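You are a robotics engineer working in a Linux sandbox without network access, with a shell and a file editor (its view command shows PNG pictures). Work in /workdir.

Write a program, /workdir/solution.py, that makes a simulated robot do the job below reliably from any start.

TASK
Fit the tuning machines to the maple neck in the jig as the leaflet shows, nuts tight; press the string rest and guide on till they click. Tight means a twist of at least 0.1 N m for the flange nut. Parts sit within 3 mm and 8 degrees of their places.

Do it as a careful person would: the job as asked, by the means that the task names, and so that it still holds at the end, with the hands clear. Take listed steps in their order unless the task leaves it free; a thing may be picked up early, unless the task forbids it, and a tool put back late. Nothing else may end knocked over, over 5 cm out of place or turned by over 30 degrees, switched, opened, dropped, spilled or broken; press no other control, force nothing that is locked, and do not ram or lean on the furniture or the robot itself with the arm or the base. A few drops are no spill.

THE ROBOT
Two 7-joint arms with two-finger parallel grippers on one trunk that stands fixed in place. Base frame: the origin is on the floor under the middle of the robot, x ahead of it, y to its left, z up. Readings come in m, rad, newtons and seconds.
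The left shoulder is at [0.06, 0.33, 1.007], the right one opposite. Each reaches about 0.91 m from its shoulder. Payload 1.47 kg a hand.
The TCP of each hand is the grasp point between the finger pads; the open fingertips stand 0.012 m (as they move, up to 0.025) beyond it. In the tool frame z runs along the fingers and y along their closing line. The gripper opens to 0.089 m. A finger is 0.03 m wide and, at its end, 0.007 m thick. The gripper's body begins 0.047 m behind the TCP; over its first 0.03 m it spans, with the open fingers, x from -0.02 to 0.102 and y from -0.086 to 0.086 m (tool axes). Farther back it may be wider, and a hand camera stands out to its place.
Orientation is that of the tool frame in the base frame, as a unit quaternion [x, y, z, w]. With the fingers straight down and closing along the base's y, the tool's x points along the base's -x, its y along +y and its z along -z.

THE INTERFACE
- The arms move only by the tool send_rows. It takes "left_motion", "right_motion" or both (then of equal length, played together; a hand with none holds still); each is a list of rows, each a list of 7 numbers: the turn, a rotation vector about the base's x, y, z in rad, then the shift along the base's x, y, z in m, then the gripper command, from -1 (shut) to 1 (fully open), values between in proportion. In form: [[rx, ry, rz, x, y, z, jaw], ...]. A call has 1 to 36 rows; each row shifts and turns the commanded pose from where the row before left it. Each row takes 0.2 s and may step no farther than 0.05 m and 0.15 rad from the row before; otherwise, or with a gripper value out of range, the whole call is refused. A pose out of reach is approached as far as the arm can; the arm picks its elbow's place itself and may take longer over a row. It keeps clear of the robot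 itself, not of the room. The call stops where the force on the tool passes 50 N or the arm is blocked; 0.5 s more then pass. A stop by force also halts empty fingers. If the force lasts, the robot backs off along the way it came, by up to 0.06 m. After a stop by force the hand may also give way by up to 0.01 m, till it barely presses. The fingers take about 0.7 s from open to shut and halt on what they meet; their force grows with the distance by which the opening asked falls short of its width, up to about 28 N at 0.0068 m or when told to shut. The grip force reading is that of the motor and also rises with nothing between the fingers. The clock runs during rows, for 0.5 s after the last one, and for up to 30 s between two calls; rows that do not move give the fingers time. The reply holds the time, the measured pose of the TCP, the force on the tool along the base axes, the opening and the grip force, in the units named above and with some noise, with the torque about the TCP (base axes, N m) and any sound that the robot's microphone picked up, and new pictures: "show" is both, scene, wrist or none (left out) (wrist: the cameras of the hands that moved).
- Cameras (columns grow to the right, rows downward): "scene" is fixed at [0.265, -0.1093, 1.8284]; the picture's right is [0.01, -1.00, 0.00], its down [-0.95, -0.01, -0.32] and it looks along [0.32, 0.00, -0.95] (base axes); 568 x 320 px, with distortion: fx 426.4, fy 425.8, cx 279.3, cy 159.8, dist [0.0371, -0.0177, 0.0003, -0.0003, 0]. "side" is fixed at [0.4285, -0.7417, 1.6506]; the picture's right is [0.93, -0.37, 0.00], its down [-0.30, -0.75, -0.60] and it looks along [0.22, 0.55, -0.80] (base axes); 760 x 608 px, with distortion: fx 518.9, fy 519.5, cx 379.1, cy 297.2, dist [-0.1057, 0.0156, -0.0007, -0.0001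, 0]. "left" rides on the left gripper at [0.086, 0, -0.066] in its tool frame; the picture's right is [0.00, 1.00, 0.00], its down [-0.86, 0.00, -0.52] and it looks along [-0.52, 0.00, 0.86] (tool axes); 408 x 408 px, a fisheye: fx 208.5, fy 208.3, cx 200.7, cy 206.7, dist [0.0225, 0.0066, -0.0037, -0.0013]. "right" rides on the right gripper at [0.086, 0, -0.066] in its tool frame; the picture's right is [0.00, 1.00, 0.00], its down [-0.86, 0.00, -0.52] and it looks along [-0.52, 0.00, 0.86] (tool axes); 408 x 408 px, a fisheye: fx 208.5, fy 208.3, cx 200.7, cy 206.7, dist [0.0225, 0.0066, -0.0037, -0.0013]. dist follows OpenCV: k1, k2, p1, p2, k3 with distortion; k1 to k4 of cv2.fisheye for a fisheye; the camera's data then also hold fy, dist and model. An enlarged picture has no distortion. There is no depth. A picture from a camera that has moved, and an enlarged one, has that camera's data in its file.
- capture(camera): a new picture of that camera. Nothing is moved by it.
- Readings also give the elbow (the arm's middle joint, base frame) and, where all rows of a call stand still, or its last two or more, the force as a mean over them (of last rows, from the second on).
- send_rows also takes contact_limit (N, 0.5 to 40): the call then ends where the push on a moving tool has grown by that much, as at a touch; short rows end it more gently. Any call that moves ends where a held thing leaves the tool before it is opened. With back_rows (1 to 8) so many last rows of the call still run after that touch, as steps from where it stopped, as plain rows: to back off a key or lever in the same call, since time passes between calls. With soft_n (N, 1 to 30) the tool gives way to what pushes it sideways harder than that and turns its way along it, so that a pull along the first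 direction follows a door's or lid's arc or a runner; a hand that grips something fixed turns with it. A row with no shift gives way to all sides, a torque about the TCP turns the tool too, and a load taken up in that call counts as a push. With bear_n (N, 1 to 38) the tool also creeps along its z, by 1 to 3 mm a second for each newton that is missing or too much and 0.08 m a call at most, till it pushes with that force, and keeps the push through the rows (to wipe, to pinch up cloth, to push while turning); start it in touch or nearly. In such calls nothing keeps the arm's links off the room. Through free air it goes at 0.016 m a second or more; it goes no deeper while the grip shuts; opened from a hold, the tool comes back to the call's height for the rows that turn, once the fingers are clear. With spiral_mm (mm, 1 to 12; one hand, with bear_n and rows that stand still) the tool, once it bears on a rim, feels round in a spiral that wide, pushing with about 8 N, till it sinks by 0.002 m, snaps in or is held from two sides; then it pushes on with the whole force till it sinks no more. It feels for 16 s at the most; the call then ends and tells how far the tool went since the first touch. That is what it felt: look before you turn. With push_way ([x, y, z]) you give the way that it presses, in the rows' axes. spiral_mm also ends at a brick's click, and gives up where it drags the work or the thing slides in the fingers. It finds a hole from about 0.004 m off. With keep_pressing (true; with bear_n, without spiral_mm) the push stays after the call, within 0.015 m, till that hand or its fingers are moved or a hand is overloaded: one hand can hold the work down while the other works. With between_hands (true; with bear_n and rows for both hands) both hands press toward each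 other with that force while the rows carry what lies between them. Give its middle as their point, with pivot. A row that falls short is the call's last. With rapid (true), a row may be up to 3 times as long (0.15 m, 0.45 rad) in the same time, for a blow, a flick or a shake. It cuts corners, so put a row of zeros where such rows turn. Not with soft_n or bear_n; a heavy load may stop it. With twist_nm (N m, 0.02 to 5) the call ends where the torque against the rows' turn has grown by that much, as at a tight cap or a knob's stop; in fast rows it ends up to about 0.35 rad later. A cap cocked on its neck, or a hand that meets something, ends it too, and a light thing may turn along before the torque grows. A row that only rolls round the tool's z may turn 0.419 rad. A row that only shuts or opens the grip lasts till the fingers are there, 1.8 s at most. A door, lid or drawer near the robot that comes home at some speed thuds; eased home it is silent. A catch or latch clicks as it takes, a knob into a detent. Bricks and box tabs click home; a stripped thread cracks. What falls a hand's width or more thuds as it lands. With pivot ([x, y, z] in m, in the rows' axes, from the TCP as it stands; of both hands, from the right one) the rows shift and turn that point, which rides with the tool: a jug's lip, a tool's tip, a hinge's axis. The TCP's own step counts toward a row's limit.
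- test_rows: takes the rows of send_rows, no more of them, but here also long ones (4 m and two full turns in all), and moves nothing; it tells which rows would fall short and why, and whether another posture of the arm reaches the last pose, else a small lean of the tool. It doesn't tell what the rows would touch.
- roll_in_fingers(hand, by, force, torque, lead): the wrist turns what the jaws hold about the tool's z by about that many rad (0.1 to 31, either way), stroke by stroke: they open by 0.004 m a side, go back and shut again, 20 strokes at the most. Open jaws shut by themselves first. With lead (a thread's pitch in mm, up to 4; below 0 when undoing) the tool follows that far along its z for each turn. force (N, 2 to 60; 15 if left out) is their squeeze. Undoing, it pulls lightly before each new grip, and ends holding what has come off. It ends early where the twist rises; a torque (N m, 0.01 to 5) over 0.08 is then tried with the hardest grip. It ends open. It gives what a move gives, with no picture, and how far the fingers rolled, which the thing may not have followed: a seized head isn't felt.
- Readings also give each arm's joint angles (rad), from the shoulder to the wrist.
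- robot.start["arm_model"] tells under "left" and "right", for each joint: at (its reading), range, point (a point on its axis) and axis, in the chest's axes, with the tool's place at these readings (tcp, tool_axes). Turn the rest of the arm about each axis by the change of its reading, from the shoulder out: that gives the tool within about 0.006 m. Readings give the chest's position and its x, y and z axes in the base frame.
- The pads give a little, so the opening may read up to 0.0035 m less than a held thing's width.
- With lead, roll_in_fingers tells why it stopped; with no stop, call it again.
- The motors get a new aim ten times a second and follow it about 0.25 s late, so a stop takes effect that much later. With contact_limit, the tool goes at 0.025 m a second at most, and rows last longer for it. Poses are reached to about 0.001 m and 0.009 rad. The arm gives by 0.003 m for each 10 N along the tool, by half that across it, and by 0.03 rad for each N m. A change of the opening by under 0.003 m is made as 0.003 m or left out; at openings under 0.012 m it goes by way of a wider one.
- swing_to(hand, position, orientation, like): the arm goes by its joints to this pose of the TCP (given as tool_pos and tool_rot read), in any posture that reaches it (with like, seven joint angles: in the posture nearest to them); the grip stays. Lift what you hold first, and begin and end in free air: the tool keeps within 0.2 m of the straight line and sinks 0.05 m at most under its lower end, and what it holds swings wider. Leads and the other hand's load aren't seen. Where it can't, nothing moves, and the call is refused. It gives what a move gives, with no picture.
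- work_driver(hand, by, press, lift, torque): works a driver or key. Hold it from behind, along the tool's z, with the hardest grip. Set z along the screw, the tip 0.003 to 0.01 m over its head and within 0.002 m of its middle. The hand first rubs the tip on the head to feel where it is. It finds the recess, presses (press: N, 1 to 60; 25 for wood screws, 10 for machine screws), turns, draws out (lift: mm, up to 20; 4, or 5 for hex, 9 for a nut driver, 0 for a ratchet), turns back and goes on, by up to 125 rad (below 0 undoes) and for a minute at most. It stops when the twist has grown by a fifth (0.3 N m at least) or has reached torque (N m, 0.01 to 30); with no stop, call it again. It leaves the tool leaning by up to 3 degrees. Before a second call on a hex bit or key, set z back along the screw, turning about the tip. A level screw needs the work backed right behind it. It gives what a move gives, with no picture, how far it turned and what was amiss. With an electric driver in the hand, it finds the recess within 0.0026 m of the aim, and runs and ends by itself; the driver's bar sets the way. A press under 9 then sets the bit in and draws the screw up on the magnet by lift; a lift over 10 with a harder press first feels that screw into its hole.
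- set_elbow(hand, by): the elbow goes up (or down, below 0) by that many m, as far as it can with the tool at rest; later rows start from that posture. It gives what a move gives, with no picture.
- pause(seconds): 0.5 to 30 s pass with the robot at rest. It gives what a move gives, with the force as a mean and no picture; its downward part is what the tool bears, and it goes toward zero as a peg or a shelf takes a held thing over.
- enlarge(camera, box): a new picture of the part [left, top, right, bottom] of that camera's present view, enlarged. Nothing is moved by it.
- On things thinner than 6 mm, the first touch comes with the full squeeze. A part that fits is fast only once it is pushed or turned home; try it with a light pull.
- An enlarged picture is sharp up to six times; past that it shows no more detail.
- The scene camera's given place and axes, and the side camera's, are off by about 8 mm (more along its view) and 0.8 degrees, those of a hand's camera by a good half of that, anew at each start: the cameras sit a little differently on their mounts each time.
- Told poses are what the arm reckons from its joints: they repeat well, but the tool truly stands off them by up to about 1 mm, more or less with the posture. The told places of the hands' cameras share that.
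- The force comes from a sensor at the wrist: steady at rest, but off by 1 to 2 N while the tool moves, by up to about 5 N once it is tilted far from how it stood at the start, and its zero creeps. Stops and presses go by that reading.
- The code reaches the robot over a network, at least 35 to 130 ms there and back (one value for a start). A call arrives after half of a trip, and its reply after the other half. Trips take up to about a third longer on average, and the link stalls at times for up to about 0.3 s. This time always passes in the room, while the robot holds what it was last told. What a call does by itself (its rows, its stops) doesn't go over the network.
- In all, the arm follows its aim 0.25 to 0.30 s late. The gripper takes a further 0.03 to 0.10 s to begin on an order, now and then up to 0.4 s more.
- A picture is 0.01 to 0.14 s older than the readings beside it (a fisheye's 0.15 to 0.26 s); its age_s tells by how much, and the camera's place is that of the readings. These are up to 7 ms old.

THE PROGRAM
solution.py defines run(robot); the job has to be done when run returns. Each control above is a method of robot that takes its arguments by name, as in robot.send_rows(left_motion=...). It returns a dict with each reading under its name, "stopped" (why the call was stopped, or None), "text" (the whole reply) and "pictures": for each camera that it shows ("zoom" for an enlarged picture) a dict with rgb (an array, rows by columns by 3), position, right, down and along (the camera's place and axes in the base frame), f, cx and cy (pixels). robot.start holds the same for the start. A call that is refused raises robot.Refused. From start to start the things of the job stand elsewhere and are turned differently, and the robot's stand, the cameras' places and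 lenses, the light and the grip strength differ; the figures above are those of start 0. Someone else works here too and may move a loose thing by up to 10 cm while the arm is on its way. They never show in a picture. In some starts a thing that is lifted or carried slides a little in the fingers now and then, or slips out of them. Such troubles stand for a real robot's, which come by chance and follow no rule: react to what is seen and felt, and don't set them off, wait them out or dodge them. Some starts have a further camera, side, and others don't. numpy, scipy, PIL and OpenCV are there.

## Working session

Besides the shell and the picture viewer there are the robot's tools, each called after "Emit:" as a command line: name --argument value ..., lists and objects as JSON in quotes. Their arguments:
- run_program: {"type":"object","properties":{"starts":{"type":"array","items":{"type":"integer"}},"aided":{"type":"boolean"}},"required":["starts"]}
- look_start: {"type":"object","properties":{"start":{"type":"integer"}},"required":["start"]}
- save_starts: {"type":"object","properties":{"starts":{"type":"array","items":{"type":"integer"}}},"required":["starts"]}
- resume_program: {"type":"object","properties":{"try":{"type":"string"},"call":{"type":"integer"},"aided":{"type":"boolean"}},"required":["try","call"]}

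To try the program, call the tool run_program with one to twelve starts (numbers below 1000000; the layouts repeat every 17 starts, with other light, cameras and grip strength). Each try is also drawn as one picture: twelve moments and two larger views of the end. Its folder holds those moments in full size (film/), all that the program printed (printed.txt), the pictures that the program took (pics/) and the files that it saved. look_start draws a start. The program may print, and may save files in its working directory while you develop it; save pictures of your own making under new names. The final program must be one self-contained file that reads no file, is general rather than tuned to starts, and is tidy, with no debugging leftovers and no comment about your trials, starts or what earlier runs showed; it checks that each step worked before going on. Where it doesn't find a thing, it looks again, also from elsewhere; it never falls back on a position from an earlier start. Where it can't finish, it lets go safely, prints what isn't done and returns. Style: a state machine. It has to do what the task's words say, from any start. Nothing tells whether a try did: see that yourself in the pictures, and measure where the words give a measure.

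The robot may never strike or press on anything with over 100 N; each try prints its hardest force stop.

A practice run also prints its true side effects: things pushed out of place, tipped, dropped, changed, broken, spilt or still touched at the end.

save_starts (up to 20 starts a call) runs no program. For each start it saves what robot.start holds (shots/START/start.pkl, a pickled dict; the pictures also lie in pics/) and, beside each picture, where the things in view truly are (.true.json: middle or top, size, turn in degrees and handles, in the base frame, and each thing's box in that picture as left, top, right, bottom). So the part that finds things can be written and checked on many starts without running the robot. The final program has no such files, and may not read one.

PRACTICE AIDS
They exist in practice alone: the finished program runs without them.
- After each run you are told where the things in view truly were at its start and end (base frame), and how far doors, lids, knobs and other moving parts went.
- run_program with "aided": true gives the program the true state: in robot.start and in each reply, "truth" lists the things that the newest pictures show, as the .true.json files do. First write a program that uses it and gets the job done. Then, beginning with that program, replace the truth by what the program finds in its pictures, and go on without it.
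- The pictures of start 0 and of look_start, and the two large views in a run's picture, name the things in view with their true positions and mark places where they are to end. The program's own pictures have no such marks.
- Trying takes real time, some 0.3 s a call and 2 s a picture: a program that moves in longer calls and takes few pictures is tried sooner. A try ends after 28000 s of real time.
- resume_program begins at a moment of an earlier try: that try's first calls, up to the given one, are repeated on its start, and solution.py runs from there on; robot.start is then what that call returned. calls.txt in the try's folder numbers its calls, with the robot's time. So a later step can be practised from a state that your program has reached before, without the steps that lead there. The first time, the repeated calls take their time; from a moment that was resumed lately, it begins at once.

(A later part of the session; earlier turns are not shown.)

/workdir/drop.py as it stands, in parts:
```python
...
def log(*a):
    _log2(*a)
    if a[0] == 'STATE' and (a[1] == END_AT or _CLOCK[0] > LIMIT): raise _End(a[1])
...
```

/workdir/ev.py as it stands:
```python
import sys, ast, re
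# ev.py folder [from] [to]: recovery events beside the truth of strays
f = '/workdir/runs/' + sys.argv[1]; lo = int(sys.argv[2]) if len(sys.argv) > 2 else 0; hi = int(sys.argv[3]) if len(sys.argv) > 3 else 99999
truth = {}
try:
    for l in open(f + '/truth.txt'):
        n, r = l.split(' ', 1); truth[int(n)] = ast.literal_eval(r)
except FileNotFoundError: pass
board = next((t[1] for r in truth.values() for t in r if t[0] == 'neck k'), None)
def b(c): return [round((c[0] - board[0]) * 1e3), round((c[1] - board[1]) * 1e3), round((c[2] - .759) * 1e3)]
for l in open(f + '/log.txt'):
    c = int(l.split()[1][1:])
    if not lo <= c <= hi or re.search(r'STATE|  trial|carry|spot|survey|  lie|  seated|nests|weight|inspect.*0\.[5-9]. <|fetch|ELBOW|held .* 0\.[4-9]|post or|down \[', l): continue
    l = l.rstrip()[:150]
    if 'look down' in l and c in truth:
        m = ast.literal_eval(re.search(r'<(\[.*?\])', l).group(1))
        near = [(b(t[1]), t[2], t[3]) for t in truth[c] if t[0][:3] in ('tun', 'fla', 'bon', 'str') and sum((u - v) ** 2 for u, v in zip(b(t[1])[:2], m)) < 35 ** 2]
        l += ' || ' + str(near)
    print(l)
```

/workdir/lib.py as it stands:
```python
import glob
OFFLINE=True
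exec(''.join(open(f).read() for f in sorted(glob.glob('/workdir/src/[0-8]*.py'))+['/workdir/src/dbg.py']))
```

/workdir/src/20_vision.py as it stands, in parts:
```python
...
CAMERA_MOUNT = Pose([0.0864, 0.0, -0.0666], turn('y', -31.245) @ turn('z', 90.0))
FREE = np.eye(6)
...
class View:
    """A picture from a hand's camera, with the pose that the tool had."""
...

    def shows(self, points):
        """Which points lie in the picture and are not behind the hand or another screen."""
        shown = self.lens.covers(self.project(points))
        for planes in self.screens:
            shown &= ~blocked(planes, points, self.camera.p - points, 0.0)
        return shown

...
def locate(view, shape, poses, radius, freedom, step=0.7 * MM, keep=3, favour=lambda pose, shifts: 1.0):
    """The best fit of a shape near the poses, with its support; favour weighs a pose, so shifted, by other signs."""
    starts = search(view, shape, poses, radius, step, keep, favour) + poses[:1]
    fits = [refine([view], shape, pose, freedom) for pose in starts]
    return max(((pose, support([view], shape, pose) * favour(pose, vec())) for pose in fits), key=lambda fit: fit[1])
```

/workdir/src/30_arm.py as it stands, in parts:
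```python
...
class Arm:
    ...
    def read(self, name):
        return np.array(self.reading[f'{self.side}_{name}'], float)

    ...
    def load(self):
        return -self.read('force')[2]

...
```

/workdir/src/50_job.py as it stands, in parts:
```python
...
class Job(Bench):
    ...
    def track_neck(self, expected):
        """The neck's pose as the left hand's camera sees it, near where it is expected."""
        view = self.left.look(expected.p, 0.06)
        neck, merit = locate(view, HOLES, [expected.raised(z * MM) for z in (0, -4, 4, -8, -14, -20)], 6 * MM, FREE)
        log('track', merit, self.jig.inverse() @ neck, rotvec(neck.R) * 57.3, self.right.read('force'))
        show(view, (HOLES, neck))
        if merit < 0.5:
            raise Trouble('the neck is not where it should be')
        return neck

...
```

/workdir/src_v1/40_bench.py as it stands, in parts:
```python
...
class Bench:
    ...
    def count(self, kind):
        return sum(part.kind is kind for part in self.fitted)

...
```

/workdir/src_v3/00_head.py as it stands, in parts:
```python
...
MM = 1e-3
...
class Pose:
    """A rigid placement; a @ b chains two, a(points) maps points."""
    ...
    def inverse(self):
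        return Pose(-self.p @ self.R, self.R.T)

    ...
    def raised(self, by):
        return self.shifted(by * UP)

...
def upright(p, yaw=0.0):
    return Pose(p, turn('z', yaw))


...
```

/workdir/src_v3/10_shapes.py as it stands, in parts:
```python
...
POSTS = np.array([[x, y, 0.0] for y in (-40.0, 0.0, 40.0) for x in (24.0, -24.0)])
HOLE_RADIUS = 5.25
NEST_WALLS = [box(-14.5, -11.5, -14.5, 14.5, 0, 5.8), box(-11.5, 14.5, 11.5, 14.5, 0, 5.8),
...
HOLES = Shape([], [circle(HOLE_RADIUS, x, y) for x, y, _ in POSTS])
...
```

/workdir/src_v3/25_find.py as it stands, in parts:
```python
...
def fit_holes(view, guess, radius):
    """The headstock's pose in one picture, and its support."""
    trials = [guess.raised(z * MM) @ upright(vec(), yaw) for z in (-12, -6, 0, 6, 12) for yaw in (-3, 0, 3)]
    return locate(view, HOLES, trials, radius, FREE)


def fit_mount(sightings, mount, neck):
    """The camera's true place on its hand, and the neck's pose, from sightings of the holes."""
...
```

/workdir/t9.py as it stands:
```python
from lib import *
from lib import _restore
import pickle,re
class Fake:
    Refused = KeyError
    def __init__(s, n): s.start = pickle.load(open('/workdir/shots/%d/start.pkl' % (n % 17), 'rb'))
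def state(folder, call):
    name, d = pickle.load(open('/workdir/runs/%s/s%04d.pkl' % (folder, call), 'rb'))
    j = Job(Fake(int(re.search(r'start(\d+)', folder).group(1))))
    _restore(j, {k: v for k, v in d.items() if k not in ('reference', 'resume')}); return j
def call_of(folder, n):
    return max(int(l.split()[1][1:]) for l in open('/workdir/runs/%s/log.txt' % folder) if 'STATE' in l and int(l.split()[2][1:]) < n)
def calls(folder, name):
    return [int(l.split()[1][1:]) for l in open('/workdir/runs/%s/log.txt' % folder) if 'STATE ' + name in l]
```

```bash
cd /workdir; python3 - <<'E'
import re
def sub(f,a,b):
    s=open(f).read(); assert s.count(a)==1,(f,a,s.count(a)); open(f,'w').write(s.replace(a,b))
sub('src/20_vision.py','''    def shows(self, points):''','''    def linear(self):
        """The same view with tones in proportion to the light, in which blur does not narrow a dark hole."""
        view, light = copy.copy(self), (self.rgb.astype(np.float32) / 255 + 0.01) ** 2.2
        view.tones = 0.3 * cv2.GaussianBlur(light, (0, 0), 0.9) / cv2.GaussianBlur(light, (0, 0), 12)
        return view

    def shows(self, points):''')
sub('src/25_find.py','return locate(view, HOLES, trials','return locate(view.linear(), HOLES, trials')
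sub('src/50_job.py','neck, merit = locate(view, HOLES,','neck, merit = locate(view.linear(), HOLES,')
sub('src/10_shapes.py','HOLE_RADIUS = 5.25','HOLE_RADIUS = 5.17')
E
cat > t22.py <<'E'
from lib import *
import re,os,sys
lin=View.linear
for run,st in [(40,103),(40,105),(38,85),(38,100),(34,71),(34,77),(34,78),(34,72),(40,111),(33,52),(33,53)][int(sys.argv[1])::2]:
    L=open('runs/%03d_start%d/log.txt'%(run,st)).read()
    m=re.findall(r'v(\d+) calibrated (left|right).*?<(\[.*?\]) yaw (\S+)',L)
    n0=int(m[0][0]); neck=upright(np.array(eval(m[0][2]))*MM,float(m[0][3]))
    for rng in range(n0-5,n0+1),range(n0+1,n0+7):
        out=[]
        for f in (lambda s:s), lin:
            View.linear=f
            S=[(v,*fit_holes(v,neck,16*MM)) for v in (load(run,n,st) for n in rng)]
            mount,nk,miss=fit_mount([(v,s) for v,s,_ in S],CAMERA_MOUNT,neck)
            out.append('min %.2f miss %.2f %s'%(min(s[2] for s in S),miss*1e3,(nk.p*1e3).round(2)))
        print(st,' | '.join(out))
    T=re.findall(r'v(\d+) track (\S+) <(\[.*?\])',L)
    J=re.findall(r'c(\d+) v\d+ STATE (?:lower_neck|seat_neck|set_neck)',L)
    if T and J:
        import pickle
        d=pickle.load(open('runs/%03d_start%d/s%04d.pkl'%(run,st,int(J[0])),'rb'))[1]; jig=Pose(*d['jig'][1:])
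        for n,mer,p in T[1::2]:
            v=load(run,int(n),st); e=jig@Pose(np.array(eval(p))*MM)
            s,mm=locate(v.linear(),HOLES,[e.raised(z*MM) for z in (0,-4,4,-8,-14,-20)],6*MM,FREE)
            print('   track',mer,p,'->','%.2f'%mm,jig.inverse()@s)
E
(python3 t22.py 0 > /tmp/a & python3 t22.py 1 > /tmp/b; wait); cat /tmp/a /tmp/b
```

```text
103 min 0.95 miss 0.10 [387.34 -40.52 785.85] | min 0.99 miss 0.10 [387.33 -40.52 785.77]
103 min 0.53 miss 0.19 [387.09 -40.25 776.47] | min 0.98 miss 0.09 [387.05 -40.33 777.66]
85 min 0.59 miss 0.17 [586.37 -40.9  786.15] | min 0.99 miss 0.14 [586.41 -40.89 786.72]
85 min 0.58 miss 0.17 [587.13 -40.16 783.46] | min 0.98 miss 0.11 [587.12 -40.19 784.02]
71 min 0.93 miss 0.07 [486.85 -39.78 790.52] | min 0.99 miss 0.06 [486.84 -39.79 790.49]
71 min 0.57 miss 0.17 [486.9  -40.34 781.64] | min 0.98 miss 0.06 [486.86 -40.4  782.33]
   track 0.86 [0.2, -0.2, 66.4] -> 0.91 <[0.2, -0.2, 66.7] yaw -0.0 tilt 0.3>
   track 0.87 [-0.4, -0.1, 55.9] -> 0.92 <[-0.4, -0.1, 56.1] yaw 0.0 tilt 0.1>
78 min 0.65 miss 0.15 [436.87  60.25 784.8 ] | min 0.99 miss 0.11 [436.87  60.24 785.24]
78 min 0.74 miss 0.09 [436.97  59.87 790.97] | min 0.99 miss 0.06 [436.96  59.84 791.24]
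   track 0.73 [-0.2, -0.7, 65.3] -> 0.89 <[-0.2, -0.7, 65.7] yaw -0.4 tilt 0.4>
   track 0.75 [0.1, 0.1, 56.4] -> 0.93 <[0.1, 0.1, 56.8] yaw -0.4 tilt 0.4>
111 min 0.95 miss 0.09 [536.98   8.89 788.99] | min 0.99 miss 0.08 [536.97   8.89 788.96]
111 min 0.97 miss 0.08 [537.38   9.82 789.26] | min 0.99 miss 0.08 [537.38   9.82 789.2 ]
53 min 0.87 miss 0.09 [386.67  59.11 785.1 ] | min 0.99 miss 0.08 [386.67  59.11 785.13]
53 min 0.60 miss 0.14 [386.16  60.08 789.73] | min 0.98 miss 0.08 [386.18  60.02 790.17]
   track 0.83 [0.2, -0.2, 63.8] -> 0.93 <[0.1, -0.2, 64.0] yaw -0.1 tilt 0.4>
   track 0.86 [0.4, -0.1, 56.1] -> 0.93 <[0.4, -0.1, 56.2] yaw -0.1 tilt 0.4>
105 min 0.98 miss 0.11 [486.63 -40.33 785.16] | min 0.99 miss 0.11 [486.63 -40.33 785.1 ]
105 min 0.58 miss 0.16 [487.17 -39.99 786.89] | min 0.99 miss 0.08 [487.14 -40.03 787.44]
100 min 0.57 miss 0.18 [535.83   8.78 779.36] | min 0.98 miss 0.13 [535.77   8.79 780.12]
100 min 0.68 miss 0.13 [536.8    9.86 787.76] | min 0.99 miss 0.09 [536.78   9.82 788.1 ]
77 min 0.85 miss 0.08 [537.16   9.76 785.56] | min 0.99 miss 0.08 [537.16   9.75 785.66]
77 min 0.61 miss 0.19 [536.98   9.92 789.18] | min 0.98 miss 0.13 [536.96   9.86 789.67]
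72 min 0.94 miss 0.08 [387.09  10.05 789.34] | min 0.99 miss 0.08 [387.09  10.04 789.3 ]
72 min 0.99 miss 0.09 [386.99   9.84 788.21] | min 0.99 miss 0.09 [387.     9.85 788.15]
   track 0.85 [0.2, 0.3, 65.7] -> 0.88 <[0.2, 0.2, 65.8] yaw 0.4 tilt 0.5>
   track 0.86 [0.2, 0.3, 56.2] -> 0.90 <[0.2, 0.2, 56.3] yaw 0.4 tilt 0.4>
52 min 0.59 miss 0.17 [386.84 -40.3  788.54] | min 0.99 miss 0.13 [386.81 -40.33 789.13]
52 min 0.93 miss 0.07 [386.75 -40.03 774.71] | min 0.99 miss 0.06 [386.74 -40.03 774.61]
```

```bash
cd /workdir; python3 ev.py 040_start113 | cut -c1-230 | head -90
```

```text
  49 c23 v9 calibrated left [8.1, -1.7, -8.6] miss 0.16 n 6 <[486.7, 8.6, 785.8] yaw -0.2 tilt 0.0> error 8.53
  92 c42 v15 calibrated right [-5.5, 4.6, -0.3] miss 0.19 n 6 <[486.7, 9.3, 784.2] yaw -0.3 tilt 0.0> error 0.02
 145 c71 v24 take tuner width 8.90 winding -13.36 lean 0.00 miss [0.2, 0.3, 0.6]
 151 c73 v24 DROPPED tuner  <[78.4, 79.9, 97.6] yaw 150.3 tilt 180.0>
 151 c73 v24 TROUBLE dropped the tuner
 176 c90 v32 hunt [(135, [112.0, 96.0, 14.0]), (49, [80.0, 93.0, 14.0]), (29, [25.0, 106.0, 14.0]), (9, [24.0, 46.0, 20.0]), (8, [41.0, 86.0, 20.0]), 
 189 c97 v35 look down tuner 0.55 <[79.3, 98.6, 20.0] yaw -89.9 tilt 15.1> gap -3.30 || [([94, 105, 39], -89.0, 16)]
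 232 c105 v35 take tuner width 8.90 winding -61.17 lean 0.00 miss [-0.8, -0.3, 0.2]
 234 c106 v35 rescue hold <[4.4, 0.0, 44.4] yaw -179.5 tilt 164.9> pitch -16 tilt 0.92
 247 c109 v35 put down tuner <[100.0, 285.0, 0.0] yaw -13.0 tilt 0.9> [1.1, -0.4, 1.8]
 277 c124 v40 take tuner width 8.90 winding 29.07 lean 0.00 miss [0.0, -0.1, 0.3]
 285 c127 v40 DROPPED tuner slow <[81.2, 83.4, 67.2] yaw 128.0 tilt 180.0>
 285 c127 v40 TROUBLE dropped the tuner
 312 c143 v48 hunt [(137, [113.0, 77.0, 14.0]), (68, [85.0, 54.0, 14.0]), (50, [84.0, 95.0, 14.0]), (50, [90.0, 20.0, 14.0]), (14, [20.0, 105.0, 14.0]
 323 c150 v51 look down tuner 0.51 <[79.7, 83.1, 35.7] yaw -84.4 tilt 152.3> gap -19.85 || [([94, 83, 43], -80.0, 16)]
 353 c156 v52 take tuner width 8.90 winding 2.85 lean 8.00 miss [-0.1, 0.0, 0.5]
 361 c159 v52 DROPPED tuner slow <[58.5, 211.1, 63.2] yaw 130.5 tilt 172.0>
 361 c159 v52 TROUBLE dropped the tuner
 390 c175 v58 take tuner width 8.90 winding -6.81 lean 8.00 miss [0.5, 0.4, 0.5]
 408 c179 v58 blocked [0.5, -0.7, 8.8] [-0.2, -0.5, -0.3]
 408 c179 v58 TROUBLE something is in the way of the left hand
 437 c183 v58 put down tuner <[-0.0, 405.0, 0.0] yaw 0.2 tilt 0.0> [1.0, -0.5, 0.0]
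 469 c199 v64 blocked [0.1, -0.1, 0.5] [0.0, -0.3, 0.4]
 469 c199 v64 TROUBLE something is in the way of the left hand
 500 c215 v69 take tuner width 8.90 winding -78.20 lean 8.00 miss [0.6, 0.2, 0.4]
 508 c218 v69 DROPPED tuner slow <[68.4, 71.7, 89.4] yaw 90.1 tilt 172.0>
 508 c218 v69 TROUBLE dropped the tuner
 534 c234 v77 hunt [(135, [46.0, 8.0, 14.0]), (66, [118.0, 50.0, 14.0]), (59, [57.0, 42.0, 14.0]), (53, [45.0, -24.0, 14.0]), (34, [85.0, 33.0, 14.0])
 547 c241 v80 look down tuner 0.49 <[44.5, 44.0, 26.3] yaw -174.1 tilt 90.4> gap 2.47 || [([44, 22, 39], 0.0, 90)]
 572 c245 v80 take tuner width 8.90 winding -53.01 lean 0.00 miss [0.1, 0.2, -0.1]
 574 c246 v80 rescue hold <[-0.0, 17.0, 37.9] yaw 90.0 tilt 89.6> pitch 68 tilt 22.39
 592 c249 v80 put down tuner <[-20.0, 245.0, 3.1] yaw 70.2 tilt 22.4> [-0.6, 0.1, 2.1]
 627 c266 v85 take tuner width 8.90 winding -83.12 lean 8.00 miss [-1.0, 0.5, 0.4]
 653 c270 v85 blocked [-1.2, -0.2, 12.1] [-0.2, -0.1, -0.9]
 653 c270 v85 TROUBLE something is in the way of the left hand
 674 c274 v85 put down tuner <[40.0, 285.0, 0.0] yaw -14.8 tilt 0.0> [0.6, 1.0, -0.1]
 705 c291 v91 take tuner width 8.90 winding -1.67 lean 8.00 miss [0.0, 0.3, 0.3]
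 721 c295 v91 blocked [0.3, -1.0, 6.6] [-0.4, -0.3, 0.0]
 721 c295 v91 TROUBLE something is in the way of the left hand
 742 c299 v91 put down tuner <[40.0, 285.0, 0.0] yaw -14.8 tilt 0.0> [-0.9, 0.3, 0.0]
 773 c317 v97 take tuner width 8.90 winding -0.80 lean 8.00 miss [0.1, -0.4, 0.5]
 789 c321 v97 blocked [-0.0, -0.5, 6.5] [-0.2, -0.4, 0.1]
 789 c321 v97 TROUBLE something is in the way of the left hand
 810 c325 v97 put down tuner <[40.0, 285.0, 0.0] yaw -14.8 tilt 0.0> [1.1, 0.8, -0.2]
 841 c342 v103 take tuner width 8.90 winding -0.58 lean 8.00 miss [0.1, 0.3, 0.6]
 852 c346 v103 put down tuner <[40.0, 285.0, 0.0] yaw -14.8 tilt 0.0> [0.1, 0.0, -0.1]
```

```bash
cd /workdir; python3 ev.py 040_start117 | cut -c1-230 | head -50
```

```text
  48 c23 v9 calibrated left [7.2, 1.1, -8.9] miss 0.13 n 6 <[537.4, 9.7, 785.5] yaw -0.0 tilt 0.0> error 8.80
  89 c42 v15 calibrated right [2.6, 0.6, 0.4] miss 0.08 n 6 <[536.9, 10.0, 784.7] yaw -0.2 tilt 0.0> error -0.48
 139 c69 v24 take tuner width 8.90 winding -4.29 lean 8.00 miss [-0.6, 0.4, 0.1]
 146 c72 v24 DROPPED tuner slow <[78.8, 129.0, 68.6] yaw 161.0 tilt 172.0>
 146 c72 v24 TROUBLE dropped the tuner
 170 c89 v32 hunt [(120, [108.0, 134.0, 14.0]), (70, [70.0, 117.0, 14.0]), (25, [80.0, 89.0, 16.0]), (128, [107.0, 124.0, 14.0]), (111, [87.0, 74.0, 1
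 182 c96 v35 look down tuner 0.50 <[71.7, 129.1, 34.4] yaw -79.0 tilt 163.0> gap -27.77 || [([87, 130, 43], -81.0, 0)]
 222 c102 v36 take tuner width 8.90 winding -11.25 lean 8.00 miss [0.1, -0.5, 0.0]
 276 c128 v44 take tuner width 8.90 winding -51.18 lean 8.00 miss [0.0, 0.1, -0.3]
 283 c131 v44 DROPPED tuner slow <[75.8, 119.7, 85.5] yaw 110.1 tilt 172.0>
 283 c131 v44 TROUBLE dropped the tuner
 308 c147 v52 hunt [(123, [114.0, 86.0, 14.0]), (10, [79.0, 88.0, 16.0]), (4, [91.0, 140.0, 14.0]), (20, [42.0, 66.0, 20.0]), (7, [133.0, 289.0, 0.0])
 314 c152 v54 look down tuner 0.37 <[95.1, 110.2, 24.3] yaw -150.6 tilt 16.2> gap -0.58 || [([86, 116, 41], -90.0, 29), ([102, 91, 41], -155.0, 23)]
 343 c159 v57 look down tuner 0.29 <[94.7, 113.4, 27.1] yaw -146.5 tilt 29.7> gap -1.95 || [([86, 116, 41], -90.0, 29), ([102, 91, 41], -155.0, 23)]
 384 c166 v60 look down tuner 0.43 <[93.5, 110.9, 28.6] yaw -152.1 tilt 24.7> gap 1.72 || [([86, 116, 41], -90.0, 29), ([102, 91, 41], -155.0, 23)]
 412 c170 v60 take tuner width 8.90 winding -42.63 lean 16.00 miss [-0.1, 0.0, -0.1]
 414 c171 v60 rescue hold <[-1.2, -11.0, 50.9] yaw -96.0 tilt 139.3> pitch 40 tilt 0.67
 429 c174 v60 put down tuner <[100.0, 285.0, 0.0] yaw -95.6 tilt 0.7> [0.9, 0.7, 2.0]
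 457 c189 v65 take tuner width 8.90 winding -63.67 lean 8.00 miss [0.2, -0.4, 0.3]
 470 c193 v65 blocked [-0.1, 0.2, 8.4] [0.0, -0.2, -0.5]
 470 c193 v65 TROUBLE something is in the way of the left hand
 488 c197 v65 put down tuner <[100.0, 285.0, 0.0] yaw -29.9 tilt 0.0> [-0.0, -0.3, 0.0]
 519 c214 v71 take tuner width 8.90 winding -44.72 lean 8.00 miss [-0.2, 0.4, 0.4]
 531 c218 v71 blocked [-0.6, -0.0, 5.2] [-0.4, -0.1, -0.4]
 531 c218 v71 TROUBLE something is in the way of the left hand
 548 c222 v71 put down tuner <[40.0, 245.0, 0.0] yaw -29.9 tilt 0.0> [0.8, 0.2, 0.0]
 577 c239 v77 take tuner width 8.90 winding 2.94 lean 8.00 miss [-0.1, -0.1, 0.1]
 602 c251 v79 spiral [0.6, -0.2, -0.5] [-0.4, 0.5, 0.9] : it sank and bears again, or is held from
 622 c264 v85 TROUBLE the place of the tuner is out of reach
 636 c274 v90 TROUBLE the place of the tuner is out of reach
 653 c284 v95 TROUBLE the place of the tuner is out of reach
 668 c294 v100 TROUBLE the place of the tuner is out of reach
 684 c304 v105 TROUBLE the place of the tuner is out of reach
 701 c314 v110 TROUBLE the place of the tuner is out of reach
 717 c324 v115 TROUBLE the place of the tuner is out of reach
 733 c334 v120 TROUBLE the place of the tuner is out of reach
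 750 c344 v125 TROUBLE the place of the tuner is out of reach
 765 c354 v130 TROUBLE the place of the tuner is out of reach
 781 c364 v135 TROUBLE the place of the tuner is out of reach
 796 c374 v140 TROUBLE the place of the tuner is out of reach
 812 c384 v145 TROUBLE the place of the tuner is out of reach
 828 c394 v150 TROUBLE the place of the tuner is out of reach
 845 c404 v155 TROUBLE the place of the tuner is out of reach
 860 c414 v160 TROUBLE the place of the tuner is out of reach
 876 c424 v165 TROUBLE the place of the tuner is out of reach
 892 c434 v170 TROUBLE the place of the tuner is out of reach
 908 c444 v175 TROUBLE the place of the tuner is out of reach
```

```bash
cd /workdir; for s in 105 106 108 114 115; do echo == $s; python3 ev.py 040_start$s 50 | grep -v -E "take tuner|dropped the|spiral|in the way" | sed -E 's/ (yaw|tilt|gap) / \1/g; s/ c[0-9]+//' | cut -c1-150; done
```

```text
== 105
 148 v24 DROPPED tuner  <[77.5, 178.2, 98.7] yaw151.6 tilt172.0>
 175 v32 hunt [(125, [66.0, 244.0, 0.0]), (100, [102.0, 235.0, 0.0]), (27, [71.0, 215.0, 0.0]), (7, [41.0, 149.0, 20.0]), (3, [42.0, 95.0, 20.0]),
 187 v35 look down tuner 0.50 <[73.3, 223.1, 13.1] yaw-74.1 tilt104.1> gap-0.54 || [([82, 248, 8], 105.0, 104)]
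 211 v35 rescue hold <[22.1, 0.1, 29.7] yaw0.3 tilt75.9> pitch 68 tilt36.13
 230 v35 put down tuner <[-80.0, 265.0, 6.1] yaw169.1 tilt36.1> [-0.2, -0.3, -0.4]
 317 v48 DROPPED tuner slow <[56.2, 172.8, 66.7] yaw165.5 tilt180.0>
 341 v56 hunt [(146, [61.0, 170.0, 15.0]), (49, [90.0, 167.0, 15.0]), (37, [33.0, 163.0, 15.0]), (5, [-72.0, 240.0, 0.0]), (4, [13.0, 36.0, 15.0]
 353 v59 look down tuner 0.66 <[51.4, 177.8, 14.1] yaw-113.6 tilt0.3> gap-0.74 || [([65, 172, 37], -113.0, 0)]
 385 v59 rescue hold <[0.1, 0.0, 45.0] yaw-94.8 tilt179.7> pitch 0 tilt0.07
 395 v59 put down tuner <[60.0, 265.0, 0.0] yaw-105.1 tilt0.3> [-0.4, -0.1, -0.8]
 429 v64 DROPPED tuner  <[79.0, 99.7, 96.6] yaw169.9 tilt180.0>
 455 v72 hunt [(133, [55.0, 117.0, 15.0]), (51, [85.0, 121.0, 15.0]), (26, [52.0, 87.0, 15.0]), (24, [54.0, 145.0, 15.0]), (15, [19.0, 37.0, 15.0
 467 v75 look down tuner 0.66 <[52.7, 125.2, 14.9] yaw-90.3 tilt2.4> gap-6.06 || [([67, 125, 38], -90.0, 3)]
 504 v75 rescue hold <[-0.1, 0.7, 45.0] yaw-85.1 tilt177.6> pitch -2 tilt0.38
 516 v75 put down tuner <[60.0, 265.0, 0.0] yaw-114.7 tilt0.4> [0.1, 0.4, -0.1]
 549 v80 DROPPED tuner  <[61.1, 152.4, 96.8] yaw169.9 tilt180.0>
 575 v88 hunt [(126, [56.0, 218.0, 0.0]), (107, [93.0, 208.0, 0.0]), (55, [64.0, 185.0, 1.0]), (14, [-71.0, 241.0, 0.0]), (5, [148.0, 214.0, -9.0
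 589 v91 look down tuner 0.54 <[68.2, 192.9, 20.6] yaw-68.6 tilt113.6> gap-0.69 || [([72, 214, 8], 82.0, 118)]
 626 v91 rescue hold <[22.5, -7.6, 31.9] yaw-18.6 tilt82.4> pitch 68 tilt29.56
 638 v91 put down tuner <[80.0, 265.0, 6.7] yaw162.1 tilt29.6> [0.6, 0.4, 1.0]
== 106
 147 v24 DROPPED tuner  <[51.8, 155.4, 96.2] yaw153.2 tilt180.0>
 172 v32 hunt [(131, [40.0, 210.0, -1.0]), (85, [56.0, 243.0, -1.0]), (31, [10.0, 221.0, -1.0]), (3, [-57.0, 12.0, 33.0]), (120, [46.0, 197.0, -1.
 184 v35 look down tuner 0.54 <[51.1, 212.1, 10.9] yaw-17.8 tilt90.1> gap0.20 || [([35, 233, 11], 16.0, 90)]
 214 v35 rescue hold <[17.0, 0.1, 38.0] yaw-179.6 tilt89.9> pitch -16 tilt74.06
 223 v35 put down tuner <[40.0, 225.0, 10.2] yaw-113.7 tilt74.1> [0.8, -0.2, -0.9]
 247 v42 hunt [(125, [46.0, 227.0, -1.0]), (86, [80.0, 217.0, -1.0]), (63, [61.0, 260.0, -1.0]), (121, [48.0, 229.0, -1.0]), (76, [80.0, 213.0, -
 261 v45 look down tuner 0.50 <[43.2, 228.8, 11.3] yaw-112.5 tilt90.3> gap0.58 || [([65, 243, 11], 48.0, 90)]
 291 v46 DROPPED tuner  <[72.8, 77.8, 97.5] yaw160.0 tilt180.0>
 314 v54 hunt [(144, [57.0, 82.0, 14.0]), (77, [54.0, 45.0, 14.0]), (46, [73.0, 238.0, -1.0]), (18, [24.0, 75.0, 16.0]), (10, [37.0, 250.0, -1.0]
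 326 v57 look down tuner 0.51 <[59.4, 78.7, 24.2] yaw-8.6 tilt89.9> gap0.41 || [([37, 80, 39], -93.0, 90)]
 347 v60 look down tuner 0.51 <[43.2, 228.5, 11.3] yaw-112.0 tilt90.1> gap0.44 || [([65, 243, 11], 49.0, 90)]
 369 v60 rescue hold <[25.4, -0.4, 27.2] yaw-1.0 tilt73.9> pitch 68 tilt38.08
 379 v60 put down tuner <[60.0, 345.0, 6.5] yaw-173.4 tilt38.1> [0.6, 0.7, 0.3]
 406 v67 look down tuner 0.55 <[59.3, 78.6, 24.0] yaw32.1 tilt90.2> gap0.19 || [([37, 80, 39], -93.0, 90)]
 406 v67 TROUBLE the tuner cannot be got at
 454 v72 DROPPED tuner  <[81.1, 113.9, 99.9] yaw169.9 tilt180.0>
 482 v80 hunt [(132, [54.0, 134.0, 14.0]), (66, [65.0, 107.0, 20.0]), (9, [74.0, 362.0, -1.0]), (7, [24.0, 129.0, 14.0]), (3, [56.0, 418.0, -1.0]
 494 v83 look down tuner 0.43 <[60.5, 115.3, 26.7] yaw-119.2 tilt89.5> gap-2.84 || [([46, 131, 40], -140.0, 86)]
 522 v83 rescue hold <[0.1, 21.0, 38.2] yaw-90.2 tilt90.5> pitch -16 tilt73.50
 539 v83 put down tuner <[-60.0, 225.0, 8.3] yaw151.2 tilt73.5> [-0.5, -0.1, 2.0]
 556 v87 heard thud
 565 v90 hunt [(77, [6.0, 355.0, -1.0]), (42, [66.0, 103.0, 20.0]), (30, [37.0, 333.0, -1.0]), (22, [-1.0, 325.0, -1.0]), (16, [63.0, 363.0, -1.0
 578 v93 look down tuner 0.55 <[-0.8, 340.1, -0.3] yaw-102.4 tilt0.4> gap-0.18 || [([13, 337, 22], -102.0, 0)]
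 594 v94 inspect tuner  0.76 0.49 <[58.1, 345.2, 0.0] yaw-176.9 tilt0.0>
 612 v94 DROPPED tuner  <[82.0, 115.0, 110.3] yaw169.9 tilt180.0>
 636 v102 hunt [(133, [75.0, 165.0, 14.0]), (130, [107.0, 140.0, 14.0]), (49, [78.0, 128.0, 16.0]), (29, [65.0, 99.0, 15.0]), (28, [7.0, 360.0, -
 646 v105 look down tuner 0.43 <[79.9, 137.3, 33.5] yaw-68.9 tilt106.5> gap-1.60 || [([87, 163, 28], 147.0, 106)]
 678 v105 rescue hold <[21.8, 3.9, 38.7] yaw10.2 tilt73.5> pitch 68 tilt38.49
 696 v105 put down tuner <[80.0, 385.0, 7.2] yaw-177.1 tilt38.5> [1.0, 0.6, 0.5]
 829 v126 inspect tuner  0.72 0.48 <[115.2, 290.1, 0.0] yaw121.7 tilt0.0>
== 108
 138 v24 inspect tuner  0.74 0.44 <[78.5, 334.2, 0.0] yaw-47.3 tilt0.0>
 268 v40 stopped stopped in row 6 (left hand): the held thing left the tool; the commanded pose is now the measured one
 268 v40 DROPPED tuner  <[-65.0, 275.0, 83.8] yaw-180.0 tilt180.0>
 296 v48 hunt [(126, [-12.0, 361.0, 0.0]), (58, [139.0, 297.0, -9.0]), (51, [20.0, 359.0, 0.0]), (39, [-18.0, 323.0, 0.0]), (8, [18.0, 70.0, 20.0
 308 v51 look down tuner 0.38 <[-20.3, 355.0, 11.4] yaw-85.9 tilt96.7> gap-0.70 || [([-3, 334, 11], 140.0, 90)]
 326 v54 look down tuner 0.26 <[-94.5, -150.2, 35.7] yaw112.1 tilt116.2> gap-38.70 || []
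 366 v57 look down tuner 0.27 <[130.9, 284.7, 2.6] yaw-14.6 tilt99.7> gap-10.83 || []
 394 v60 look down tuner 0.28 <[-119.2, -4.8, 35.7] yaw-32.5 tilt128.0> gap-30.54 || []
 436 v63 look down tuner 0.43 <[-19.9, 355.3, 9.9] yaw-85.6 tilt90.3> gap-1.12 || [([-3, 334, 11], 140.0, 90)]
 465 v64 DROPPED tuner slow <[81.8, 148.1, 67.0] yaw171.1 tilt180.0>
 490 v72 hunt [(138, [113.0, 144.0, 14.0]), (91, [81.0, 156.0, 14.0]), (67, [138.0, 232.0, -9.0]), (60, [140.0, 298.0, -9.0]), (55, [-8.0, 368.0,
 503 v75 look down tuner 0.43 <[82.8, 146.3, 16.3] yaw-79.3 tilt9.8> gap-6.57 || [([96, 150, 43], -83.0, 0)]
 547 v75 rescue hold <[2.0, 2.1, 44.8] yaw-134.4 tilt170.2> pitch -10 tilt0.20
 558 v75 put down tuner <[100.0, 245.0, 0.0] yaw-101.3 tilt0.2> [-0.0, 0.7, -2.3]
 591 v80 DROPPED tuner  <[91.8, 208.6, 90.9] yaw164.3 tilt180.0>
 616 v88 hunt [(135, [64.0, 236.0, 0.0]), (64, [140.0, 227.0, -9.0]), (59, [-9.0, 369.0, 0.0]), (56, [140.0, 296.0, -9.0]), (21, [86.0, 258.0, 0.
 629 v91 look down tuner 0.55 <[78.8, 230.4, 10.5] yaw82.8 tilt101.1> gap-0.88 || [([54, 233, 22], -97.0, 101)]
 653 v91 rescue hold <[0.0, 24.9, 35.3] yaw-90.1 tilt78.9> pitch -16 tilt85.13
 662 v91 put down tuner <[100.0, 305.0, 8.7] yaw-4.6 tilt85.1> [0.5, 0.2, -0.9]
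 688 v98 hunt [(83, [102.0, 283.0, 0.0]), (66, [-8.0, 368.0, 0.0]), (59, [140.0, 224.0, -9.0]), (56, [139.0, 296.0, -9.0]), (27, [106.0, 318.0, 0
 701 v101 look down tuner 0.41 <[99.8, 291.6, 8.2] yaw165.5 tilt87.1> gap-0.54 || [([99, 282, 24], -6.0, 90)]
 721 v104 look down tuner 0.52 <[101.2, 304.4, 8.4] yaw146.8 tilt91.2> gap-0.63 || [([99, 282, 24], -6.0, 90)]
 751 v104 rescue hold <[0.2, 21.0, 37.6] yaw89.4 tilt88.8> pitch 68 tilt23.21
 762 v104 put down tuner <[100.0, 245.0, 3.3] yaw94.9 tilt23.2> [0.6, 0.2, -0.9]
 782 v109 inspect tuner  0.72 0.49 <[15.1, 307.4, 0.0] yaw29.8 tilt0.0>
 798 v109 DROPPED tuner  <[53.3, 207.3, 90.6] yaw157.9 tilt180.0>
 825 v117 hunt [(133, [98.0, 202.0, 0.0]), (66, [-7.0, 368.0, 0.0]), (62, [140.0, 224.0, -9.0]), (52, [139.0, 296.0, -9.0]), (47, [69.0, 191.0, 0
 838 v120 look down tuner 0.27 <[77.4, 198.9, 11.5] yaw5.6 tilt77.1> gap0.12 || [([97, 212, 11], -166.0, 90)]
 867 v123 look down tuner 0.13 <[-14.4, 366.2, 25.7] yaw170.8 tilt117.7> gap2.72 || [([-3, 334, 11], 141.0, 90)]
 886 v126 look down tuner 0.27 <[144.2, 241.2, 13.5] yaw-101.3 tilt86.6> gap7.42 || []
 914 v129 look down tuner 0.24 <[133.8, 294.9, 6.0] yaw-2.9 tilt109.1> gap-7.76 || []
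 936 v132 look down tuner 0.22 <[85.9, 180.0, 18.6] yaw-75.9 tilt92.0> gap-7.88 || [([97, 212, 11], -166.0, 90)]
 968 v135 look down tuner 0.42 <[-19.3, 355.6, 11.6] yaw-87.2 tilt92.7> gap-0.06 || [([-3, 334, 11], 141.0, 90)]
 968 v135 TROUBLE the tuner is not where it seemed to be
== 114
 154 v24 DROPPED tuner slow <[48.9, 199.4, 60.7] yaw170.0 tilt180.0>
 192 v30 DROPPED tuner slow <[76.8, 63.8, 67.0] yaw150.0 tilt180.0>
 217 v38 hunt [(130, [107.0, 58.0, 14.0]), (48, [80.0, 15.0, 14.0]), (42, [76.0, 56.0, 14.0]), (25, [62.0, 225.0, 0.0]), (15, [101.0, 328.0, 0.0]
 229 v41 look down tuner 0.64 <[73.4, 66.5, 20.9] yaw-90.6 tilt0.3> gap0.29 || [([88, 66, 43], -90.0, 0)]
 269 v41 rescue hold <[-0.1, -0.1, 55.0] yaw-133.7 tilt179.7> pitch 0 tilt0.31
 287 v41 put down tuner <[20.0, 325.0, 0.0] yaw-57.5 tilt0.3> [0.7, -0.1, 0.2]
 322 v46 DROPPED tuner  <[-14.2, 207.3, 60.5] yaw140.0 tilt180.0>
 416 v60 DROPPED tuner  <[81.5, 136.9, 96.2] yaw172.4 tilt180.0>
 444 v68 hunt [(128, [93.0, 177.0, 14.0]), (59, [102.0, 206.0, 0.0]), (55, [131.0, 165.0, 0.0]), (33, [60.0, 224.0, 0.0]), (23, [-1.0, 234.0, 0.0
 456 v71 look down tuner 0.44 <[91.3, 174.7, 30.3] yaw-89.5 tilt133.5> gap-1.94 || [([106, 190, 16], 89.0, 132)]
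 550 v82 hunt [(34, [61.0, 224.0, 0.0]), (32, [-3.0, 235.0, 0.0]), (28, [105.0, 204.0, 0.0]), (20, [140.0, 203.0, -9.0]), (13, [26.0, 210.0, 0.0]
 564 v85 look down tuner 0.22 <[135.7, 182.0, 10.2] yaw167.0 tilt68.5> gap-27.28 || [([106, 190, 16], 89.0, 132)]
 602 v88 look down tuner 0.19 <[-106.8, -66.1, 47.1] yaw-41.7 tilt123.2> gap-16.29 || []
 637 v91 look down tuner 0.21 <[137.5, 107.2, 14.6] yaw-172.2 tilt77.7> gap-1.66 || []
 666 v94 look down tuner 0.19 <[8.2, 212.6, 33.5] yaw-103.3 tilt140.9> gap-2.42 || [([-8, 219, 23], -96.0, 3), ([14, 208, 3], 89.0, 90)]
 696 v97 look down tuner 0.37 <[-70.3, 11.5, 9.0] yaw-124.1 tilt92.4> gap-37.75 || []
 738 v100 look down tuner 0.14 <[49.4, 189.5, 26.3] yaw53.5 tilt121.1> gap-1.81 || [([62, 205, 22], -91.0, 0)]
 758 v103 look down tuner 0.28 <[156.7, 291.5, 20.2] yaw-90.9 tilt90.6> gap16.56 || []
 785 v106 look down tuner 0.14 <[-1.2, 186.5, 9.7] yaw-90.1 tilt75.8> gap-9.72 || [([-8, 219, 23], -96.0, 3), ([14, 208, 3], 89.0, 90)]
 805 v109 look down tuner 0.64 <[-105.1, 219.5, -0.0] yaw78.4 tilt0.1> gap0.15 || [([-120, 223, 22], 79.0, 0)]
 881 v118 inspect tuner  0.66 0.47 <[-23.5, 220.5, 0.0] yaw-94.9 tilt0.0>
== 115
 144 v24 DROPPED tuner  <[37.6, 252.3, 86.9] yaw160.0 tilt180.0>
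 168 v32 hunt [(98, [58.0, 266.0, -1.0]), (77, [-104.0, 156.0, 26.0]), (62, [34.0, 234.0, -1.0]), (59, [-149.0, 57.0, -10.0]), (49, [-149.0, -14.0
 181 v35 look down tuner 0.41 <[2.5, 258.4, 2.1] yaw-111.3 tilt7.4> gap0.22 || [([20, 253, 21], -111.0, 10)]
 201 v38 look down tuner 0.53 <[29.3, 268.1, 11.2] yaw-82.6 tilt91.7> gap-0.17 || [([48, 248, 11], -173.0, 90), ([20, 253, 21], -111.0, 10)]
 219 v38 blocked [1.0, -0.1, 4.9] [0.1, -0.8, 0.2]
 241 v45 hunt [(38, [-49.0, 110.0, 26.0]), (36, [-110.0, 142.0, 26.0]), (37, [-49.0, 70.0, 26.0]), (33, [-51.0, 149.0, 26.0]), (31, [-109.0, 102.
 254 v48 look down tuner 0.18 <[28.2, 249.7, 12.1] yaw52.6 tilt106.3> gap-3.05 || [([48, 248, 11], -172.0, 90), ([19, 253, 21], -112.0, 9)]
 274 v51 look down tuner 0.22 <[-29.1, 67.6, 15.4] yaw1.1 tilt91.2> gap-15.62 || []
 309 v54 look down tuner 0.18 <[-32.3, 99.5, 27.7] yaw-179.2 tilt92.7> gap-9.73 || []
 333 v57 look down tuner 0.34 <[-118.9, 141.2, 27.6] yaw27.2 tilt114.2> gap-19.12 || []
 368 v60 look down tuner 0.24 <[-56.8, 182.8, 15.0] yaw96.1 tilt88.4> gap-22.68 || []
 408 v63 look down tuner 0.21 <[-130.3, 92.5, 25.0] yaw9.5 tilt95.6> gap-8.47 || []
 448 v66 look down tuner 0.50 <[1.8, 259.9, 1.0] yaw-110.5 tilt8.5> gap-0.71 || [([19, 253, 21], -112.0, 9)]
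 474 v66 rescue hold <[-0.0, -2.5, 54.8] yaw-90.8 tilt171.5> pitch 8 tilt0.49
 485 v66 put down tuner <[-100.0, 245.0, 0.0] yaw-121.5 tilt0.5> [-0.1, -0.3, -0.4]
 518 v71 DROPPED tuner  <[71.9, 227.9, 95.5] yaw-173.0 tilt180.0>
 619 v85 DROPPED tuner slow <[87.7, 197.1, 60.9] yaw136.1 tilt180.0>
 642 v91 inspect tuner  0.70 0.48 <[118.1, 417.4, 0.0] yaw118.6 tilt0.0>
 658 v91 DROPPED tuner  <[89.5, 183.9, 120.4] yaw-149.8 tilt180.0>
 730 v105 inspect tuner  0.76 0.49 <[28.9, 280.9, 0.0] yaw-89.8 tilt0.0>
 757 v106 held tuner 0.29 <[0.1, 0.0, 0.0] yaw2.3 tilt0.0> width 8.80
 757 v106 TROUBLE the tuner has shifted in the fingers
 777 v106 put down tuner <[-100.0, 245.0, 0.0] yaw135.1 tilt0.0> [0.2, -0.6, 4.8]
```

```bash
cd /workdir; cat t14.py; grep -h -B1 -A18 " spot " runs/040_start113/log.txt | sed -n 21,40p | cut -c1-140
```

```text
from t9 import *
import lib,time
f='039_start101'; j=state(f,call_of(f,54)); sv=Survey([load(39,k,101) for k in range(42,46)],j.board); mat=sv.hue
for kind in TUNERS,NUTS,RESTS,GUIDES:
    for p in sv.find(kind,3 if kind in(GUIDES,TUNERS) else kind.count): print(kind.name,round(p.merit,2),j.board.inverse()@p.pose)
views=[load(39,k,101) for k in (54,55,56)]
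spot=j.board(vec(72,208,0))
s=identify([v.without([p.placed for p in j.fitted]) for v in views],TUNERS,spot,spot[2]+np.arange(0,28,4)*MM,mat)
print(s.merit,j.board.inverse()@s.pose)
--
 312 c143 v48 hunt [(137, [113.0, 77.0, 14.0]), (68, [85.0, 54.0, 14.0]), (50, [84.0, 95.0, 14.0]), (50, [90.0, 20.0, 14.0]), (14, [20.0, 10
 323 c150 v51 spot tuner 3 [112.7, 76.7, 15.0] [89.0, 82.0, 73.0]
 323 c150 v51   trial 0.44 0.41 0.92 <[645.6, -11.4, 799.6] yaw -76.1 tilt 148.9>
 323 c150 v51   trial 0.40 0.49 0.67 <[644.3, -9.9, 796.6] yaw -79.0 tilt 162.8>
 323 c150 v51   trial 0.37 0.44 0.75 <[644.7, -11.1, 794.0] yaw -80.4 tilt 138.5>
 323 c150 v51   trial 0.36 0.32 0.75 <[642.9, -3.8, 785.1] yaw -89.4 tilt 135.8>
 323 c150 v51   trial 0.35 0.31 1.00 <[643.4, -8.3, 787.8] yaw -73.3 tilt 18.7>
 323 c150 v51   trial 0.35 0.32 0.92 <[643.3, 3.5, 784.6] yaw -90.1 tilt 44.2>
 323 c150 v51   trial 0.35 0.50 0.58 <[644.4, -10.0, 796.7] yaw -80.4 tilt 157.0>
 323 c150 v51   trial 0.34 0.17 0.00 <[699.2, 6.5, 783.9] yaw -177.6 tilt 91.3>
 323 c150 v51   trial 0.34 0.14 0.08 <[686.8, -27.7, 783.4] yaw 5.7 tilt 84.0>
 323 c150 v51   trial 0.34 0.51 0.75 <[643.8, -8.4, 793.9] yaw -84.6 tilt 152.3>
 323 c150 v51   trial 0.34 0.33 0.92 <[645.4, -12.0, 797.5] yaw -80.8 tilt 123.5>
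 323 c150 v51   trial 0.34 0.29 0.75 <[643.0, -3.4, 793.9] yaw -93.6 tilt 147.5>
 323 c150 v51   trial 0.34 0.32 0.92 <[643.7, -9.6, 793.6] yaw -90.0 tilt 125.0>
 323 c150 v51   trial 0.34 0.28 1.00 <[648.4, -3.0, 770.1] yaw -81.0 tilt 32.5>
 323 c150 v51   trial 0.33 0.31 0.83 <[645.4, -6.6, 801.7] yaw -86.2 tilt 143.8>
 323 c150 v51   trial 0.33 0.32 0.83 <[649.3, -7.3, 807.3] yaw -77.1 tilt 152.1>
 323 c150 v51 look down tuner 0.51 <[79.7, 83.1, 35.7] yaw -84.4 tilt 152.3> gap -19.85
```

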